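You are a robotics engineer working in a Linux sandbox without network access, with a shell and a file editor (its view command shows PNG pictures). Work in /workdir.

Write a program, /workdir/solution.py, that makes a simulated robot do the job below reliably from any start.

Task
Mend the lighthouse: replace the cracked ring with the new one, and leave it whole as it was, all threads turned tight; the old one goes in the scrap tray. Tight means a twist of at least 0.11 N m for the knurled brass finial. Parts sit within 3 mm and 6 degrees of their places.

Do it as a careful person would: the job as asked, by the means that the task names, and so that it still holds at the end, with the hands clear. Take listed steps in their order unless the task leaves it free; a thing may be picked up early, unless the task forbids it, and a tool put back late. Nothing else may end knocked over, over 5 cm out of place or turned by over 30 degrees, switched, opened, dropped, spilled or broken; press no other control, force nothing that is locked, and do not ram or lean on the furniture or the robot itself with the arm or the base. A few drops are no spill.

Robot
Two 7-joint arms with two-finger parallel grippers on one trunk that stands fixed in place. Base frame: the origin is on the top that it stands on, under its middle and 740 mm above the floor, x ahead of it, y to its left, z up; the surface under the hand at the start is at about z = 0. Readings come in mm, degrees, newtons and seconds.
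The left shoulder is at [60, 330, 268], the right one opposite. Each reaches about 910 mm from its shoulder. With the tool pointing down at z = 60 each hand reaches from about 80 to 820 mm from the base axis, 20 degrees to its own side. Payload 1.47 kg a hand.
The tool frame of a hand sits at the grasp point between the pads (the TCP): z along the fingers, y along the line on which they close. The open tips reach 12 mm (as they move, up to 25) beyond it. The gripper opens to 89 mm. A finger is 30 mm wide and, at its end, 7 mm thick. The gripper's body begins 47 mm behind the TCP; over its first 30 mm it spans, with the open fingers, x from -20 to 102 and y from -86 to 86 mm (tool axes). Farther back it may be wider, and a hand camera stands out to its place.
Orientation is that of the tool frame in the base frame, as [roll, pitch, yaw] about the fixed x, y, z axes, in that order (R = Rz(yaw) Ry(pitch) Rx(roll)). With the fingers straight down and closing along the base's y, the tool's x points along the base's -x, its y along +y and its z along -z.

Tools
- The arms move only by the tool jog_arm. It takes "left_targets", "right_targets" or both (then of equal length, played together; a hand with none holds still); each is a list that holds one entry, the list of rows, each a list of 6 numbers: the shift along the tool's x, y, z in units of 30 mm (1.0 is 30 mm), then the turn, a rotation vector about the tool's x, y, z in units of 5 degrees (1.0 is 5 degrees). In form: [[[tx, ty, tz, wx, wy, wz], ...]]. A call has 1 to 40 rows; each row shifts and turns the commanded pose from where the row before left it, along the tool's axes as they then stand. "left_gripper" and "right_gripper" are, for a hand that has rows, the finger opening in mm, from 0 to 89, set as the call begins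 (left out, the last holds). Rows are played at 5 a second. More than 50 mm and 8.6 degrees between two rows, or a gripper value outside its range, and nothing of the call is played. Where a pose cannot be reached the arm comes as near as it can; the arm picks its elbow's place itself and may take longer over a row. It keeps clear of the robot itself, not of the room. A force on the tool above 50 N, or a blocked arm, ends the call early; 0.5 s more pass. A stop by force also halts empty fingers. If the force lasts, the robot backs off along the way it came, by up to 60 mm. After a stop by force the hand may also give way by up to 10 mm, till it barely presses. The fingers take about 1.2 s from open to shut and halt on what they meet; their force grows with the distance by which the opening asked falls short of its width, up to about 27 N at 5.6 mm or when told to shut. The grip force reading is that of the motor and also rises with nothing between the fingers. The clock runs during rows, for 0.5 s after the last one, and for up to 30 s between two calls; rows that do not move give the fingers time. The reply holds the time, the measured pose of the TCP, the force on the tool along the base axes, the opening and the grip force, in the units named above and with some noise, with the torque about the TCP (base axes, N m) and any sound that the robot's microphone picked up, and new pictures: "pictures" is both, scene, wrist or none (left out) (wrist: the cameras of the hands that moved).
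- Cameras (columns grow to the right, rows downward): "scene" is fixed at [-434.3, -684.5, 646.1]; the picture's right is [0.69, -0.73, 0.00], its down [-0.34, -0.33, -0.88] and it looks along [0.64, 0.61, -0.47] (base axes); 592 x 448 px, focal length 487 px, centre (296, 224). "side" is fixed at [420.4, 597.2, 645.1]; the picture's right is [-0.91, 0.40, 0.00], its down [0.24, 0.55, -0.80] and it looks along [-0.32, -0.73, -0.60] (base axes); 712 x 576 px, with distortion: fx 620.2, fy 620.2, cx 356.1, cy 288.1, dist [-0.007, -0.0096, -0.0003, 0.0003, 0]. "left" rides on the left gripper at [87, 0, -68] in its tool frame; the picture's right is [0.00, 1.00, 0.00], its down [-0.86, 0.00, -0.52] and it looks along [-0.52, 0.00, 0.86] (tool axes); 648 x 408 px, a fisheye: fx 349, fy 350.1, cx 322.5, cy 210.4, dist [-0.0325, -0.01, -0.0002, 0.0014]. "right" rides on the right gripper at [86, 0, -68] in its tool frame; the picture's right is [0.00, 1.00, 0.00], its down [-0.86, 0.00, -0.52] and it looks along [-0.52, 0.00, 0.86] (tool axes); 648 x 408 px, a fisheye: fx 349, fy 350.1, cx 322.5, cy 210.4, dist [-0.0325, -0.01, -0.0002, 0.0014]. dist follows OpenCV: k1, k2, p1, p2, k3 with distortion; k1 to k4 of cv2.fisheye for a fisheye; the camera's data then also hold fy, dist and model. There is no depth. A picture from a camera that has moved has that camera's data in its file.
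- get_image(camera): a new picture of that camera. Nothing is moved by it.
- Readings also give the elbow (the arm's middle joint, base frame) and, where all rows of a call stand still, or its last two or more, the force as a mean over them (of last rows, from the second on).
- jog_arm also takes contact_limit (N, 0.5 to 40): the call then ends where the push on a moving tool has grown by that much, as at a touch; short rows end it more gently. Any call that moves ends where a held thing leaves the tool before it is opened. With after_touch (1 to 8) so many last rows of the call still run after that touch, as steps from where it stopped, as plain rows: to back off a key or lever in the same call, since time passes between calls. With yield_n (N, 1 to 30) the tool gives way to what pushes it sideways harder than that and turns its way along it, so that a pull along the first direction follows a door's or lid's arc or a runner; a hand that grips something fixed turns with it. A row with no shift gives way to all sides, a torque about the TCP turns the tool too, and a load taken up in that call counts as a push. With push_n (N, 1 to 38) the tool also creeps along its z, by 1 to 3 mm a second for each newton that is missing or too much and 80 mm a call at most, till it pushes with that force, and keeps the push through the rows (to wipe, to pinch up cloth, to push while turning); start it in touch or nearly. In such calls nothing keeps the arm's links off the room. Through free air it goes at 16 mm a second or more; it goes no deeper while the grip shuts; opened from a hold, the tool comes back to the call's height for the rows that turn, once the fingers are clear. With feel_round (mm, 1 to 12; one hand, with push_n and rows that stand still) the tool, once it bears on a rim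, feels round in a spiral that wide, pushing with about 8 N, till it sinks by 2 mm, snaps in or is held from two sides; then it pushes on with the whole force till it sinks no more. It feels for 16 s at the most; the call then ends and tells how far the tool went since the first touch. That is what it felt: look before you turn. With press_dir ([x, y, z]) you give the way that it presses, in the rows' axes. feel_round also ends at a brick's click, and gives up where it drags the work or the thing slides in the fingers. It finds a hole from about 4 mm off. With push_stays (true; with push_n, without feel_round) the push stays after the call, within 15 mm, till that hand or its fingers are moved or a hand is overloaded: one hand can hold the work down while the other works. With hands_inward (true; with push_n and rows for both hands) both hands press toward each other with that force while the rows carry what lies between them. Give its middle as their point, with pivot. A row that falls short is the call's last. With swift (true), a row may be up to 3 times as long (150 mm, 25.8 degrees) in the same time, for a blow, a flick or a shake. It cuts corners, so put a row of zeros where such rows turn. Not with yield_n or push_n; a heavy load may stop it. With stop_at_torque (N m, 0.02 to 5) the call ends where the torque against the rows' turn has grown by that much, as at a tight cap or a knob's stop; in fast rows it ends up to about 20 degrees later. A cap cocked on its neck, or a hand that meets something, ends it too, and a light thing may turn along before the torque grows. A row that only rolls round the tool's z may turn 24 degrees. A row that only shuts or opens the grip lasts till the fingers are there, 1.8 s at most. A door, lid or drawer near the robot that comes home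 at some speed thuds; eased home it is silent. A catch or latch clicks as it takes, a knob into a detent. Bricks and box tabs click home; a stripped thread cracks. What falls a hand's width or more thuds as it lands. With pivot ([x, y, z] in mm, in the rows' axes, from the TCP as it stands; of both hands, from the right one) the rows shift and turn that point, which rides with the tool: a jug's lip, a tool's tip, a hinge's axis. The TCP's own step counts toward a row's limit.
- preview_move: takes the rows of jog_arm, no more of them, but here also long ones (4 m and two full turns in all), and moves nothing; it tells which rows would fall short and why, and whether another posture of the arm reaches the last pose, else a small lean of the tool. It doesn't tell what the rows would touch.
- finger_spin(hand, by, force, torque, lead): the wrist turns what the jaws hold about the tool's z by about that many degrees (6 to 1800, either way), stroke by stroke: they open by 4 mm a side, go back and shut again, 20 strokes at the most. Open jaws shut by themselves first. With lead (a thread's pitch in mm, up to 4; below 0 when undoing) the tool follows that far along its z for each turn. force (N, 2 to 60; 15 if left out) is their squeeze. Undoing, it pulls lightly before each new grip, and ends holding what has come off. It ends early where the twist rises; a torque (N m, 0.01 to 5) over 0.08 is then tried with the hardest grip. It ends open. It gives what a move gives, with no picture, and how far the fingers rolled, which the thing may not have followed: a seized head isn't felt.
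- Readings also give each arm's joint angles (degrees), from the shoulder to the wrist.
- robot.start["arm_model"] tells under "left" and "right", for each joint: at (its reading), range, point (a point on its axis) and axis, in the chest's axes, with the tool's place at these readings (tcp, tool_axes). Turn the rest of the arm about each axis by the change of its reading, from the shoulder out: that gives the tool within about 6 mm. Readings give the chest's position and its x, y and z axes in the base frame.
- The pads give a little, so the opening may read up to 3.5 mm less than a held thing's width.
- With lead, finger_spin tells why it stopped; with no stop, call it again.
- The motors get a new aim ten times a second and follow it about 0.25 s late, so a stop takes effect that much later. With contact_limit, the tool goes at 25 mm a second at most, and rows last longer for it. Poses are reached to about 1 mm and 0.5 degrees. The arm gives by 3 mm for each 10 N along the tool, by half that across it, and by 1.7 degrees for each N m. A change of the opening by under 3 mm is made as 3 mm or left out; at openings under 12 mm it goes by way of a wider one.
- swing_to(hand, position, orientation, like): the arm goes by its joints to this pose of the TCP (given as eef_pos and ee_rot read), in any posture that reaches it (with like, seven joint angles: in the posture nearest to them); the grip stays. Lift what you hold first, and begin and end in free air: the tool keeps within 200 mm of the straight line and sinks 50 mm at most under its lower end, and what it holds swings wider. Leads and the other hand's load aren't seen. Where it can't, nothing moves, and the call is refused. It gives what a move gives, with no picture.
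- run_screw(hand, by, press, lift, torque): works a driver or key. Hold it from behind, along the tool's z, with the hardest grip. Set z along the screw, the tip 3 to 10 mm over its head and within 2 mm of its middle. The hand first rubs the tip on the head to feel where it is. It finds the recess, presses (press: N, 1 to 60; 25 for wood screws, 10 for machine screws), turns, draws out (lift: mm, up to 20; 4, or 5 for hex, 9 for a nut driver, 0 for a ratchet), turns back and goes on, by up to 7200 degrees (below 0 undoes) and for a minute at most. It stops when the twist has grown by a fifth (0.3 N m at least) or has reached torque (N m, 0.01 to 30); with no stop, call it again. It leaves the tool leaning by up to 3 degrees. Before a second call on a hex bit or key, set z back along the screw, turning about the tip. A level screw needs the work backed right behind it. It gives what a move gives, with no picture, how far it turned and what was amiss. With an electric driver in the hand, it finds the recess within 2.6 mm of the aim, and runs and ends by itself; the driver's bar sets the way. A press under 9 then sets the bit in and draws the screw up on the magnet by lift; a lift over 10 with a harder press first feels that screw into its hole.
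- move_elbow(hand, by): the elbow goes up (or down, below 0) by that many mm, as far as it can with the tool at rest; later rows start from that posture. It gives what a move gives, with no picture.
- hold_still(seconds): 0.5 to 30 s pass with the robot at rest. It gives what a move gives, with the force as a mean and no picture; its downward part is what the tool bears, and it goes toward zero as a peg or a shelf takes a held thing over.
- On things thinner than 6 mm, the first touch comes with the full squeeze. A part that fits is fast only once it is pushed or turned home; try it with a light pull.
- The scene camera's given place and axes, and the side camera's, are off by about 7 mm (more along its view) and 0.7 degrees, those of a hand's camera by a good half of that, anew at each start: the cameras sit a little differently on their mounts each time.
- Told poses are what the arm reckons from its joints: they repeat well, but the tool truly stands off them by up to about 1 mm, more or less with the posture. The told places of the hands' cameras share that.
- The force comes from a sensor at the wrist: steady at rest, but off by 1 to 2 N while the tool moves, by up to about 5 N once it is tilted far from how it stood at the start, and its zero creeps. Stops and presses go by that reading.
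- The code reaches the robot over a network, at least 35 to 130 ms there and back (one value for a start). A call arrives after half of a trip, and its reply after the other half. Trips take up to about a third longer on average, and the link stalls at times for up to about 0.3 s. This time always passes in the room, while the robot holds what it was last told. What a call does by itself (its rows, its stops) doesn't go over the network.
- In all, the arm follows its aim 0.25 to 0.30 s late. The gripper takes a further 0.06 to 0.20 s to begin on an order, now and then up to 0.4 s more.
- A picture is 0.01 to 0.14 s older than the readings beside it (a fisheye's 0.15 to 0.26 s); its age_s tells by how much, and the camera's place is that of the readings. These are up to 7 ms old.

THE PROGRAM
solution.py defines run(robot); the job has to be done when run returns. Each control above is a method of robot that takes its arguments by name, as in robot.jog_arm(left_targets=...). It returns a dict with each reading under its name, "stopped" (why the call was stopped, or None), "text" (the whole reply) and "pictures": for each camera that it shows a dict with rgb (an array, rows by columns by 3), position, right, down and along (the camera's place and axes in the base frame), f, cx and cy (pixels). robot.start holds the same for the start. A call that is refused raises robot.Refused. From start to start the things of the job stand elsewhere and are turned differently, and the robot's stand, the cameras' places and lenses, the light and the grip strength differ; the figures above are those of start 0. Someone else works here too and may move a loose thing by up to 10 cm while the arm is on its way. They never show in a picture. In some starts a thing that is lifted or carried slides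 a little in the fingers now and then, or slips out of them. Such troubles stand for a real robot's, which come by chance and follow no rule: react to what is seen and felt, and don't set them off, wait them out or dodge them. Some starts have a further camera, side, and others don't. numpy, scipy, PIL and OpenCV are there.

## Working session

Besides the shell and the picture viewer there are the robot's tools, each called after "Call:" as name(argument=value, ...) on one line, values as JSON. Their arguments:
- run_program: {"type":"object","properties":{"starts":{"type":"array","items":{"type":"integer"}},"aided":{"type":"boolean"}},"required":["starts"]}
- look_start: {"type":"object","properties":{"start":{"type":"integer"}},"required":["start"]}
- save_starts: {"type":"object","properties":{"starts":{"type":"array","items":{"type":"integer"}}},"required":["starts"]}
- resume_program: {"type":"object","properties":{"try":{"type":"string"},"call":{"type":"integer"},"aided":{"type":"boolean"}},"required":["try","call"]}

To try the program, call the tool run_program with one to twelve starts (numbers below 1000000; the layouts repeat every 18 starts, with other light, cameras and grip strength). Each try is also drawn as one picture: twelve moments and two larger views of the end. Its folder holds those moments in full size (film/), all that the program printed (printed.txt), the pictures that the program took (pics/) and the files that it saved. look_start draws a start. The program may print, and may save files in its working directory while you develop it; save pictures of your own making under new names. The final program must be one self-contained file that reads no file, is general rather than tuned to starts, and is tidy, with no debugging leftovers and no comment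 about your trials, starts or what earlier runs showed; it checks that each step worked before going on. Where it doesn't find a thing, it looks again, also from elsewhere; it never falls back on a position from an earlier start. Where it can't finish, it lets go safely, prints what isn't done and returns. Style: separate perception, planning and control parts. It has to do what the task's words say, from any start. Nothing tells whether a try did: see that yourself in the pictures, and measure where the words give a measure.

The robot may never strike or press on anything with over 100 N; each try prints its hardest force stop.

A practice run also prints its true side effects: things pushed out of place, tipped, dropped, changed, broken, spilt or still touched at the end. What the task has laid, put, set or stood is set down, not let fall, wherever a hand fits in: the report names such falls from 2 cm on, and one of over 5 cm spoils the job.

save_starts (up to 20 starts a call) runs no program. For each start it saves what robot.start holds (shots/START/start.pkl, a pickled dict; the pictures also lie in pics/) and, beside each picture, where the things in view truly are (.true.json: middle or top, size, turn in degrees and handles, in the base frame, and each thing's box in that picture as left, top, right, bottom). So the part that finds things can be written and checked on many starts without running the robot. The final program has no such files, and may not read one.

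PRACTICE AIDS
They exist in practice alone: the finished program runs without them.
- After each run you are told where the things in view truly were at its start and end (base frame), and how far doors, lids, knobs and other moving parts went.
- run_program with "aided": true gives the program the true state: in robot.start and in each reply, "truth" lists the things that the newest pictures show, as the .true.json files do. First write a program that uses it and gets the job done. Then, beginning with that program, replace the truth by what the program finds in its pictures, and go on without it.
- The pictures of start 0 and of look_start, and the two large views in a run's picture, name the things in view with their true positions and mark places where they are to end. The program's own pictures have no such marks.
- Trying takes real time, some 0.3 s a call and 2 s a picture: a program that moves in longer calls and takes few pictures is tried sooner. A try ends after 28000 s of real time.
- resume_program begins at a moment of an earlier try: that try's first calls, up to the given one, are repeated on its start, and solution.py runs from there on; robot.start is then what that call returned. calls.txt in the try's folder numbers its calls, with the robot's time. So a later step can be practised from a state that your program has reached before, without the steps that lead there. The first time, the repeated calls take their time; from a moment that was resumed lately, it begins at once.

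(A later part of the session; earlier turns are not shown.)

```bash
cd /workdir && ls runs/014_start3 | head -8 && grep -v "regrip\|roll<" runs/014_start3/log.txt | cut -c1-230 | head -150
```

```text
calls.txt
film
film.png
log.txt
pics
printed.txt
shot_000.pkl
shot_001.pkl
1 6.3 r go<rest [400.0, -363.2, 400.2] [179.9, 0.0, -0.1] F [-0.2, 0.1, 0.2] T 0.0 op 88.8 0.1 J7 1.7 
2 12.7 l go<rest [399.8, 363.3, 399.6] [-180.0, 0.0, 0.1] F [0.0, 0.0, -0.1] T 0.0 op 88.8 0.1 J7 0.1 
PIC 0 look<survey
PIC 1 look<survey
   fit blue [245.4 -42.8   0. ] 0.68 moved 7.5 
   fit blue [243.3 -50.    0. ] 0.79 moved 3.9 
   fit grey [195.5 281.8   0. ] 0.82 moved 4.0 err [1.5 7.8 0. ] tilt None yaw -105.0
   fit grey [198.3 276.    0. ] 0.69 moved 7.0 err [4.3 2.  0. ] tilt None yaw -105.0
   fit red [200.5  81.7   0. ] 0.96 moved 8.7 err [2.5 5.7 0. ] tilt 0 yaw -116.0
   fit red [200.1  77.8   0. ] 0.72 moved 10.2 err [2.1 1.8 0. ] tilt 0 yaw -116.0
8 20.9 l go<travel [242.2, -50.1, 345.0] [-179.9, -0.1, -64.3] F [0.2, 0.3, 0.1] T 0.0 op 88.8 0.1 J7 -3.9 
PIC 2 look<survey
   fit blue [248.7 -50.2   0. ] 0.88 moved 5.4 err [ 8.7 -0.2  0. ] tilt 0 yaw -90.0
13 24.2 l go<travel [248.5, -49.7, 309.4] [-180.0, 0.2, -63.8] F [0.3, 0.0, 0.5] T -0.01 op 88.8 0.1 J7 -4.0 
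PIC 3 look<calibrate<fetch<bring
16 29.4 l go<travel [248.8, -50.0, 200.2] [-179.9, 0.0, -153.4] F [0.1, 0.1, 0.2] T 0.0 op 88.8 0.0 J7 -91.7 
PIC 4 look<calibrate<fetch<bring
19 36.7 l go<travel [248.6, -50.1, 200.0] [-179.9, 0.1, 26.3] F [0.1, 0.1, 0.2] T -0.01 op 88.8 0.1 J7 86.4 
PIC 5 look<calibrate<fetch<bring
22 41.3 l go<travel [248.9, -50.2, 199.7] [-179.9, 0.1, -63.7] F [0.0, 0.2, 0.2] T 0.0 op 88.8 0.0 J7 -2.7 
PIC 6 look<calibrate<fetch<bring
   fit blue [248.3 -50.5   0. ] 0.80 moved 0.5 err [ 8.3 -0.5  0. ] tilt 0 yaw -90.0
   fit blue [238.2 -57.7   0. ] 0.68 moved 12.9 err [-1.8 -7.7  0. ] tilt 0 yaw -90.0
   fit blue [240.7 -41.8   0. ] 0.71 moved 11.6 err [0.7 8.2 0. ] tilt 0 yaw -90.0
   fit blue [247.6 -50.8   0. ] 0.68 moved 1.3 err [ 7.6 -0.8  0. ] tilt 0 yaw -90.0
25 46.6 l go<travel [248.9, -50.5, 197.2] [-179.8, -0.1, -153.5] F [0.3, 0.1, 0.3] T 0.0 op 39.3 0.0 J7 -92.1 
PIC 7 look<take<fetch<bring
   fit blue [240.  -50.1   0. ] 0.77 moved 0.3 err [-0.  -0.1  0. ] tilt 0 yaw -90.0
28 49.0 l go<trim [239.5, -49.7, 197.6] [179.8, 0.1, -153.9] F [0.0, 0.2, 0.2] T 0.0 op 39.3 0.0 J7 -91.4 
29 51.5 l feel<go_in [239.9, -50.3, 164.9] [-180.0, -0.1, -153.4] F [0.1, 0.1, 0.2] T 0.0 op 39.3 0.1 J7 -90.5 
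30 52.6 l go<trim [240.0, -50.3, 165.1] [-180.0, -0.1, -153.4] F [0.0, 0.1, 0.4] T 0.0 op 39.3 0.1 J7 -90.5 
31 53.9 l go<trim [239.5, -50.5, 163.9] [180.0, -0.1, -153.9] F [0.0, 0.0, 0.4] T 0.0 op 39.3 0.1 J7 -91.0 
32 55.1 l go<trim [240.5, -49.3, 163.8] [-179.7, 0.3, -153.4] F [0.2, -0.1, 0.4] T -0.01 op 39.3 0.1 J7 -90.2 
33 56.3 l go<trim [239.7, -50.3, 164.9] [180.0, -0.1, -153.9] F [0.2, 0.2, 0.3] T 0.0 op 39.3 0.1 J7 -91.0 
34 57.5 l go<trim [239.9, -50.1, 164.9] [179.6, 0.1, -153.4] F [0.1, 0.2, 0.3] T -0.01 op 39.3 0.1 J7 -90.1 
37 63.3 l go<unscrew [239.7, -49.8, 165.4] [-180.0, 0.2, 26.6] F [0.6, -1.4, -5.3] T 0.01 op 22.9 21.9 J7 88.4 
38 64.5 l go<unscrew [239.7, -49.8, 165.4] [-180.0, 0.2, 26.5] F [0.6, -0.6, -5.8] T 0.01 op 22.9 22.0 J7 88.4 
41 70.7 l go<trim [239.3, -50.8, 165.2] [179.8, 0.0, -153.3] F [0.1, 0.2, 0.2] T 0.0 op 35.9 0.1 J7 -90.3 
42 71.9 l go<trim [240.4, -49.8, 165.1] [-179.8, -0.3, -153.8] F [0.2, 0.1, 0.2] T 0.0 op 35.9 0.1 J7 -91.5 
43 73.1 l go<trim [240.3, -49.9, 165.0] [-179.9, 0.4, -153.8] F [-0.1, 0.2, 0.1] T 0.0 op 35.9 0.0 J7 -90.6 
46 78.7 l go<unscrew [239.2, -50.2, 165.7] [-179.9, -0.3, 26.6] F [-2.3, -0.2, -2.1] T 0.0 op 22.9 22.5 J7 88.9 
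47 79.9 l go<unscrew [239.3, -50.2, 165.7] [-179.9, -0.3, 26.5] F [-2.4, -0.1, -2.1] T -0.01 op 22.9 21.8 J7 88.8 
50 85.5 l go<trim [240.3, -49.7, 165.2] [179.8, 0.3, -153.8] F [-0.2, 0.1, 0.4] T 0.01 op 35.9 0.0 J7 -90.7 
51 86.7 l go<trim [239.6, -50.3, 165.3] [-179.7, 0.0, -153.8] F [-0.1, 0.0, 0.3] T 0.0 op 35.9 0.0 J7 -91.0 
54 92.5 l go<unscrew [240.0, -49.6, 165.9] [179.8, -0.3, 27.1] F [3.2, 0.3, -2.1] T 0.03 op 22.9 22.2 J7 89.0 
55 93.7 l go<unscrew [239.9, -49.8, 166.1] [-179.8, 0.0, 26.6] F [1.1, 1.7, -4.9] T 0.03 op 22.9 21.9 J7 88.4 
58 100.3 l go<trim [239.7, -50.1, 165.7] [179.7, 0.2, -153.4] F [0.0, 0.0, 0.5] T 0.01 op 35.9 0.0 J7 -90.4 
61 107.0 l go<unscrew [239.6, -49.7, 166.5] [-179.9, 0.2, 26.5] F [0.6, -1.2, -5.3] T 0.0 op 22.9 22.4 J7 88.0 
62 108.2 l go<unscrew [239.1, -50.2, 166.4] [-180.0, -0.2, 26.5] F [1.0, 0.4, -5.6] T -0.02 op 22.9 21.8 J7 88.5 
65 115.2 l go<trim [240.2, -49.8, 166.1] [-179.9, -0.1, -153.4] F [0.1, 0.1, 0.4] T 0.01 op 35.9 0.1 J7 -91.0 
66 116.4 l go<trim [240.2, -49.7, 167.3] [179.6, 0.2, -153.9] F [0.1, 0.1, 0.5] T 0.0 op 35.9 0.0 J7 -91.0 
67 117.6 l go<trim [239.8, -50.2, 165.8] [-179.6, 0.0, -153.3] F [0.1, 0.0, 0.5] T 0.0 op 35.9 0.0 J7 -90.8 
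70 124.0 l go<unscrew [239.5, -50.3, 166.7] [179.7, -0.2, 26.5] F [0.3, -0.9, -5.3] T -0.01 op 22.9 21.6 J7 88.1 
71 125.2 l go<unscrew [239.5, -50.3, 166.7] [-179.6, -0.1, 26.4] F [-0.1, -0.3, -5.9] T 0.0 op 22.9 21.9 J7 88.2 
74 132.6 l go<trim [239.6, -49.7, 167.1] [-179.9, -0.1, -153.5] F [-0.1, 0.0, 0.3] T -0.01 op 35.9 0.0 J7 -91.2 
75 133.8 l go<trim [241.0, -49.8, 167.1] [-179.9, -0.1, -154.0] F [0.1, 0.2, 0.4] T -0.01 op 35.9 0.0 J7 -91.7 
76 135.0 l go<trim [239.8, -49.8, 167.2] [-179.9, -0.1, -153.5] F [-0.2, -0.1, 0.5] T 0.0 op 35.9 0.1 J7 -91.2 
79 140.8 l go<unscrew [239.7, -50.0, 167.5] [-179.9, 0.0, 26.5] F [0.5, -1.3, -5.3] T 0.02 op 22.9 22.0 J7 87.9 
80 142.0 l go<unscrew [239.8, -50.0, 167.4] [-179.9, 0.0, 26.5] F [0.3, -0.5, -5.9] T 0.02 op 22.9 21.9 J7 87.9 
83 148.2 l go<trim [239.8, -50.5, 167.2] [179.7, 0.1, -153.4] F [-0.1, 0.2, 0.5] T 0.0 op 35.9 0.0 J7 -90.7 
84 149.4 l go<trim [240.0, -49.3, 167.1] [-179.9, -0.2, -153.9] F [0.0, 0.1, 0.2] T 0.0 op 35.9 0.1 J7 -91.8 
85 150.7 l go<trim [239.7, -50.6, 168.4] [179.7, 0.1, -153.3] F [-0.1, 0.2, 0.2] T 0.0 op 35.9 0.0 J7 -90.7 
88 156.7 l go<unscrew [239.4, -50.2, 168.9] [-179.9, -0.1, 26.6] F [-2.5, -1.0, -4.0] T -0.02 op 22.9 21.3 J7 88.1 
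89 157.9 l go<unscrew [239.5, -50.1, 168.9] [179.9, 0.2, 26.7] F [-2.6, -0.9, -4.4] T 0.0 op 22.9 22.0 J7 87.6 
92 164.1 l go<trim [239.7, -50.3, 168.2] [179.9, 0.1, -153.7] F [-0.3, 0.2, 0.8] T 0.0 op 35.9 0.1 J7 -91.1 
95 169.7 l go<unscrew [239.3, -50.0, 168.7] [179.8, 0.1, 26.5] F [-2.2, -0.8, -1.9] T 0.0 op 22.9 22.1 J7 87.7 
96 170.9 l go<unscrew [239.5, -50.1, 168.7] [-179.9, 0.1, 26.5] F [-2.7, -0.8, -1.9] T 0.0 op 22.9 22.0 J7 87.8 
99 176.5 l go<trim [239.7, -50.4, 168.5] [-180.0, -0.1, -153.6] F [-0.2, 0.3, 0.4] T 0.0 op 35.9 0.0 J7 -91.2 
102 182.3 l go<unscrew [239.8, -50.4, 169.2] [-179.8, -0.2, 26.3] F [0.8, 1.5, -5.5] T 0.02 op 22.9 21.8 J7 87.9 
103 183.5 l go<unscrew [239.5, -50.0, 169.0] [179.9, 0.0, 26.8] F [-1.0, 2.0, -4.5] T 0.0 op 22.9 22.0 J7 88.0 
106 190.2 l go<trim [239.7, -50.3, 168.7] [179.9, 0.3, -153.5] F [-0.3, 0.4, 0.4] T 0.01 op 35.9 0.2 J7 -90.6 
109 196.0 l go<unscrew [238.9, -50.3, 169.2] [-179.8, 0.0, 26.3] F [-2.7, -0.6, -3.9] T 0.0 op 22.9 22.4 J7 87.8 
110 197.2 l go<unscrew [238.9, -50.1, 169.3] [179.8, 0.0, 26.5] F [-2.7, -0.7, -3.7] T 0.0 op 22.9 22.1 J7 87.8 
113 203.4 l go<trim [240.0, -49.4, 170.4] [-179.8, 0.0, -153.8] F [0.0, 0.2, 0.3] T 0.0 op 35.9 0.0 J7 -91.5 
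114 204.6 l go<trim [240.1, -50.5, 168.9] [179.8, 0.3, -153.8] F [-0.2, 0.2, 0.4] T 0.0 op 35.9 0.0 J7 -90.9 
115 205.8 l go<trim [240.0, -50.3, 169.6] [-179.7, 0.0, -153.2] F [-0.1, 0.1, 0.4] T 0.0 op 35.9 0.0 J7 -90.9 
118 211.4 l go<unscrew [238.8, -50.3, 170.1] [-180.0, 0.2, 26.9] F [-1.8, -1.9, -4.2] T 0.01 op 22.9 21.9 J7 87.9 
119 212.6 l go<unscrew [238.8, -50.3, 170.1] [-180.0, 0.2, 26.9] F [-1.8, -1.8, -4.1] T 0.02 op 22.9 22.0 J7 87.9 
122 218.8 l go<trim [239.9, -49.9, 170.3] [179.9, 0.3, -153.9] F [0.0, 0.1, 0.6] T 0.0 op 35.9 0.1 J7 -91.2 
125 224.7 l go<unscrew [238.6, -50.7, 170.9] [-179.7, 0.1, 26.2] F [-2.9, 0.4, -2.7] T 0.0 op 22.9 21.9 J7 87.6 
126 225.8 l go<unscrew [238.7, -50.5, 170.9] [179.8, 0.4, 26.4] F [-3.2, 0.2, -2.5] T 0.01 op 22.9 21.5 J7 87.3 
129 232.1 l go<trim [239.3, -50.3, 170.4] [179.9, 0.1, -153.5] F [-0.1, 0.1, 0.7] T 0.0 op 35.9 0.1 J7 -90.9 
130 233.3 l go<trim [240.5, -50.4, 170.4] [179.9, 0.1, -153.5] F [-0.4, 0.1, 0.4] T 0.0 op 35.9 0.1 J7 -90.9 
131 234.5 l go<trim [240.5, -50.4, 170.4] [179.9, 0.1, -153.5] F [-0.4, 0.0, 0.4] T 0.0 op 35.9 0.1 J7 -90.9 
134 240.3 l go<unscrew [239.7, -49.7, 172.7] [-179.8, 0.0, 26.3] F [-0.1, 0.3, -0.1] T -0.01 op 22.9 22.3 J7 87.5 
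135 242.7 l feel<unscrew [239.8, -49.7, 180.0] [179.9, 0.3, 26.3] F [-0.2, 0.1, -0.2] T -0.01 op 22.9 22.1 J7 86.6 
136 243.7 l wait<relieve<come_out<take [239.7, -49.7, 179.8] [179.9, 0.3, 26.3] F [-0.3, 0.2, -0.3] T -0.02 op 22.9 21.7 J7 86.6 
137 245.5 l feel<slide [239.5, -49.6, 197.2] [179.9, 0.3, 26.3] F [-0.1, -0.1, 0.0] T -0.01 op 22.9 21.9 J7 85.9 
139 249.7 l go<travel [360.5, 190.1, 132.0] [-179.9, 0.4, -25.0] F [-0.1, 0.0, 0.1] T 0.01 op 22.9 21.4 J7 -0.9 
PIC 8 look<set_down<bring
   held yellow [-2.8 -0.1 31.4] 3.1 score 0.92 change [-2.8 -0.1  3.9] err [-3.2  0.   4.2] tilt 0 yaw 41.0
142 252.1 l go<trim [369.0, 185.5, 136.3] [179.8, 2.9, -24.9] F [-0.1, 0.0, 0.0] T 0.0 op 22.9 22.2 J7 -1.0 
143 257.1 l feel<go_in [364.5, 187.3, 40.4] [-179.8, 3.1, -25.4] F [-0.1, -0.1, 0.3] T 0.0 op 22.9 22.0 J7 0.2 
144 260.4 l feel<set_down [364.1, 187.7, 27.9] [179.8, 2.9, -24.9] F [-0.5, 0.2, 0.7] T 0.0 op 22.9 21.8 J7 -0.2 stopped in row 14 (left hand): the force on the tool changed by as muc
145 261.5 l wait<relieve<set_down<bring [364.1, 187.7, 27.9] [179.8, 2.9, -24.9] F [-0.5, 0.2, 0.5] T 0.01 op 22.9 21.7 J7 -0.2 
146 263.1 l set_fingers<let_go<set_down [364.1, 187.7, 27.8] [179.8, 2.9, -25.0] F [-0.3, 0.3, 0.4] T 0.0 op 38.9 0.1 J7 -0.2 
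147 264.7 l go<come_out [368.9, 185.2, 135.7] [-179.8, 3.1, -24.9] F [-0.2, 0.0, 0.6] T 0.0 op 38.9 0.0 J7 -0.5 
PIC 9 look<set_down<bring
   fit yellow [363.2 188.    0. ] 0.96 moved 3.4 err [0.2 0.  0. ] tilt 0 yaw 41.0
151 269.1 l go<travel [240.4, -49.4, 195.3] [179.9, -0.2, -64.4] F [0.0, 0.1, 0.3] T 0.0 op 64.0 0.1 J7 -3.0 
PIC 10 look<take<fetch<bring
   fit blue [239.3 -50.1   0. ] 0.75 moved 0.7 err [-0.7 -0.1  0. ] tilt 0 yaw -90.0
154 273.6 l feel<go_in [240.1, -50.0, 141.4] [179.9, -0.1, -64.9] F [-0.3, 0.1, 0.4] T 0.0 op 64.0 0.0 J7 -1.6 
155 274.8 l go<trim [238.9, -49.9, 141.4] [-179.8, 0.3, -64.9] F [-0.2, 0.2, 0.4] T 0.0 op 64.0 0.0 J7 -1.1 
156 275.9 l go<trim [238.9, -49.9, 142.5] [179.9, -0.1, -64.4] F [-0.4, 0.0, 0.7] T 0.0 op 64.0 0.2 J7 -1.1 
157 277.1 l go<trim [239.7, -51.0, 141.6] [179.9, -0.1, -64.4] F [-0.2, 0.0, 0.7] T 0.0 op 64.0 0.0 J7 -1.0 
158 278.9 l set_fingers<take<fetch [239.7, -50.9, 141.7] [179.9, -0.1, -64.4] F [-0.1, 0.1, 0.8] T 0.0 op 48.1 21.7 J7 -1.0 
159 280.0 l wait<relieve<come_out<take [239.7, -50.9, 141.7] [179.9, -0.1, -64.4] F [-0.3, 0.1, 0.6] T 0.0 op 48.1 21.8 J7 -1.0 
160 283.2 l feel<slide [239.3, -50.7, 194.4] [-179.8, 0.2, -64.5] F [-0.5, 0.2, 0.1] T -0.01 op 48.1 21.7 J7 -2.4 
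162 286.5 l go<travel [198.4, -231.0, 129.9] [179.9, -0.3, -96.0] F [-0.5, 0.3, 0.3] T 0.0 op 48.1 22.0 J7 -9.5 
PIC 11 look<set_down<bring
   held green [-1.   0.  24.4] 0.2 score 0.88 change [ 0.1  0.  -0.2] err [ 0.3  0.4 -0.7] tilt 0 yaw -122.0
165 292.8 l feel<go_in [198.4, -231.1, 33.6] [-179.7, 0.3, -96.5] F [-0.2, 0.3, 0.3] T 0.0 op 48.1 21.1 J7 -6.1 
166 295.7 l feel<set_down [198.8, -231.5, 24.7] [179.8, 0.2, -95.9] F [0.2, 0.4, 1.2] T 0.01 op 48.1 21.6 J7 -5.8 stopped in row 12 (left hand): the force on the tool changed by as muc
167 296.7 l wait<relieve<set_down<bring [198.8, -231.6, 24.7] [179.8, 0.2, -95.9] F [0.1, 0.4, 0.9] T 0.01 op 48.1 21.6 J7 -5.8 
168 298.3 l set_fingers<let_go<set_down [198.7, -231.4, 24.7] [179.8, 0.2, -96.0] F [-0.1, -0.1, 0.3] T 0.01 op 63.6 0.2 J7 -5.8 
169 299.9 l go<come_out [198.8, -230.8, 129.4] [179.8, 0.2, -96.0] F [-0.4, 0.3, 0.4] T 0.0 op 63.6 0.1 J7 -9.4 
PIC 12 look<set_down<bring
   fit green [ 199.1 -230.2    0. ] 0.96 moved 0.4 err [0.1 0.8 0. ] tilt 0 yaw -122.0
173 303.8 l go<travel [238.5, -49.8, 209.1] [-179.9, -0.2, -64.7] F [-0.4, 0.1, 0.3] T 0.0 op 50.8 0.0 J7 -3.5 
PIC 13 look<take<fetch<bring
   fit blue [239.6 -50.1   0. ] 0.77 moved 0.4 err [-0.4 -0.1  0. ] tilt 0 yaw -90.0
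176 309.4 l feel<go_in [239.8, -48.8, 129.3] [-179.9, -0.2, -64.7] F [-0.3, 0.1, 0.4] T 0.0 op 50.8 0.1 J7 -0.8 
177 310.6 l go<trim [239.8, -50.4, 128.1] [-179.9, -0.2, -64.7] F [-0.1, 0.1, 0.4] T 0.0 op 50.8 0.0 J7 -0.5 
178 311.8 l go<trim [239.9, -50.6, 128.4] [179.9, 0.5, -64.7] F [-0.4, -0.1, 0.5] T 0.0 op 50.8 0.1 J7 -0.5 
179 313.0 l go<trim [239.9, -49.1, 128.3] [-179.9, -0.2, -64.7] F [-0.2, 0.0, 0.3] T -0.01 op 50.8 0.0 J7 -0.7 
180 314.8 l set_fingers<take<fetch [239.7, -49.3, 128.5] [-179.9, -0.2, -64.7] F [-0.2, 0.0, 0.3] T -0.01 op 34.9 22.1 J7 -0.7 
181 315.9 l wait<relieve<come_out<take [239.7, -49.3, 128.5] [-179.9, -0.2, -64.7] F [-0.2, -0.1, 0.6] T 0.0 op 34.9 21.3 J7 -0.7 
182 320.2 l feel<slide [239.3, -49.6, 209.5] [-179.9, -0.2, -64.7] F [-0.3, 0.1, 0.1] T 0.0 op 34.9 21.7 J7 -3.7 
184 326.6 l go<travel [479.8, 229.8, 143.3] [180.0, 0.2, -13.3] F [-0.3, 0.0, 0.0] T 0.0 op 34.9 21.8 J7 0.1 
PIC 14 look<set_down<bring
   held yellow [ 0.4  0.  39. ] -0.1 score 0.84 change [-0.2  0.  -0.3] err [ 0.2  0.3 -0.4] tilt 0 yaw -39.0
187 332.8 l feel<go_in [479.8, 229.6, 47.3] [180.0, -0.1, -13.3] F [-0.3, -0.1, 0.3] T 0.0 op 34.9 22.0 J7 0.4 
188 335.3 l feel<set_down [480.1, 229.6, 39.6] [180.0, -0.2, -13.3] F [-0.3, -0.1, 0.7] T 0.0 op 34.9 21.7 J7 0.5 stopped in row 9 (left hand): the force on the tool changed by as much
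189 336.3 l wait<relieve<set_down<bring [480.1, 229.6, 39.6] [180.0, -0.2, -13.3] F [-0.4, 0.0, 0.7] T 0.0 op 34.9 21.6 J7 0.5 
190 337.9 l set_fingers<let_go<set_down [480.1, 229.7, 39.5] [-180.0, -0.2, -13.5] F [-0.2, -0.3, 0.3] T -0.01 op 50.8 0.0 J7 0.2 
191 339.5 l go<come_out [479.0, 230.2, 144.2] [-180.0, -0.2, -13.5] F [-0.4, -0.2, 0.5] T 0.0 op 50.8 0.0 J7 -0.1 
PIC 15 look<set_down<bring
   fit yellow [480.4 229.6   0. ] 0.74 moved 0.3 err [-0.6 -0.4  0. ] tilt 0 yaw -39.0
195 346.0 l go<travel [239.0, -49.4, 195.0] [-179.9, 0.1, -64.8] F [-0.5, 0.1, 0.5] T -0.01 op 73.5 0.0 J7 -3.7 
PIC 16 look<take<fetch<bring
   fit blue [239.4 -49.8   0. ] 0.76 moved 0.4 err [-0.6  0.2  0. ] tilt 0 yaw -90.0
198 351.8 l feel<go_in [238.9, -50.2, 107.3] [179.8, -0.2, -64.8] F [-0.3, 0.1, 0.6] T 0.0 op 73.5 0.0 J7 0.5 
199 353.0 l go<trim [239.2, -50.2, 105.9] [-179.9, 0.2, -64.3] F [-0.1, 0.1, 0.4] T -0.02 op 73.5 0.1 J7 1.6 
200 354.2 l go<trim [240.3, -49.3, 107.3] [179.8, -0.3, -64.8] F [-0.3, 0.0, 0.4] T 0.0 op 73.5 0.0 J7 0.2 
201 355.4 l go<trim [239.2, -50.3, 105.9] [-179.9, 0.2, -64.8] F [-0.2, 0.2, 0.4] T -0.01 op 73.5 0.1 J7 1.1 
202 357.2 l set_fingers<take<fetch [239.2, -50.3, 106.1] [-179.9, 0.2, -64.8] F [-0.1, 0.0, 0.7] T -0.01 op 58.0 21.8 J7 1.1 
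203 358.3 l wait<relieve<come_out<take [239.2, -50.3, 106.1] [-179.9, 0.2, -64.8] F [-0.1, 0.2, 0.5] T -0.01 op 58.0 21.2 J7 1.1 
204 362.9 l feel<slide [238.7, -50.0, 193.8] [-179.9, 0.2, -64.8] F [-0.1, 0.1, -0.1] T -0.01 op 58.0 21.8 J7 -3.6 
206 366.6 l go<travel [298.5, 109.8, 128.4] [179.9, 0.1, -2.6] F [-0.3, 0.0, 0.2] T 0.0 op 58.0 22.0 J7 31.4 
```

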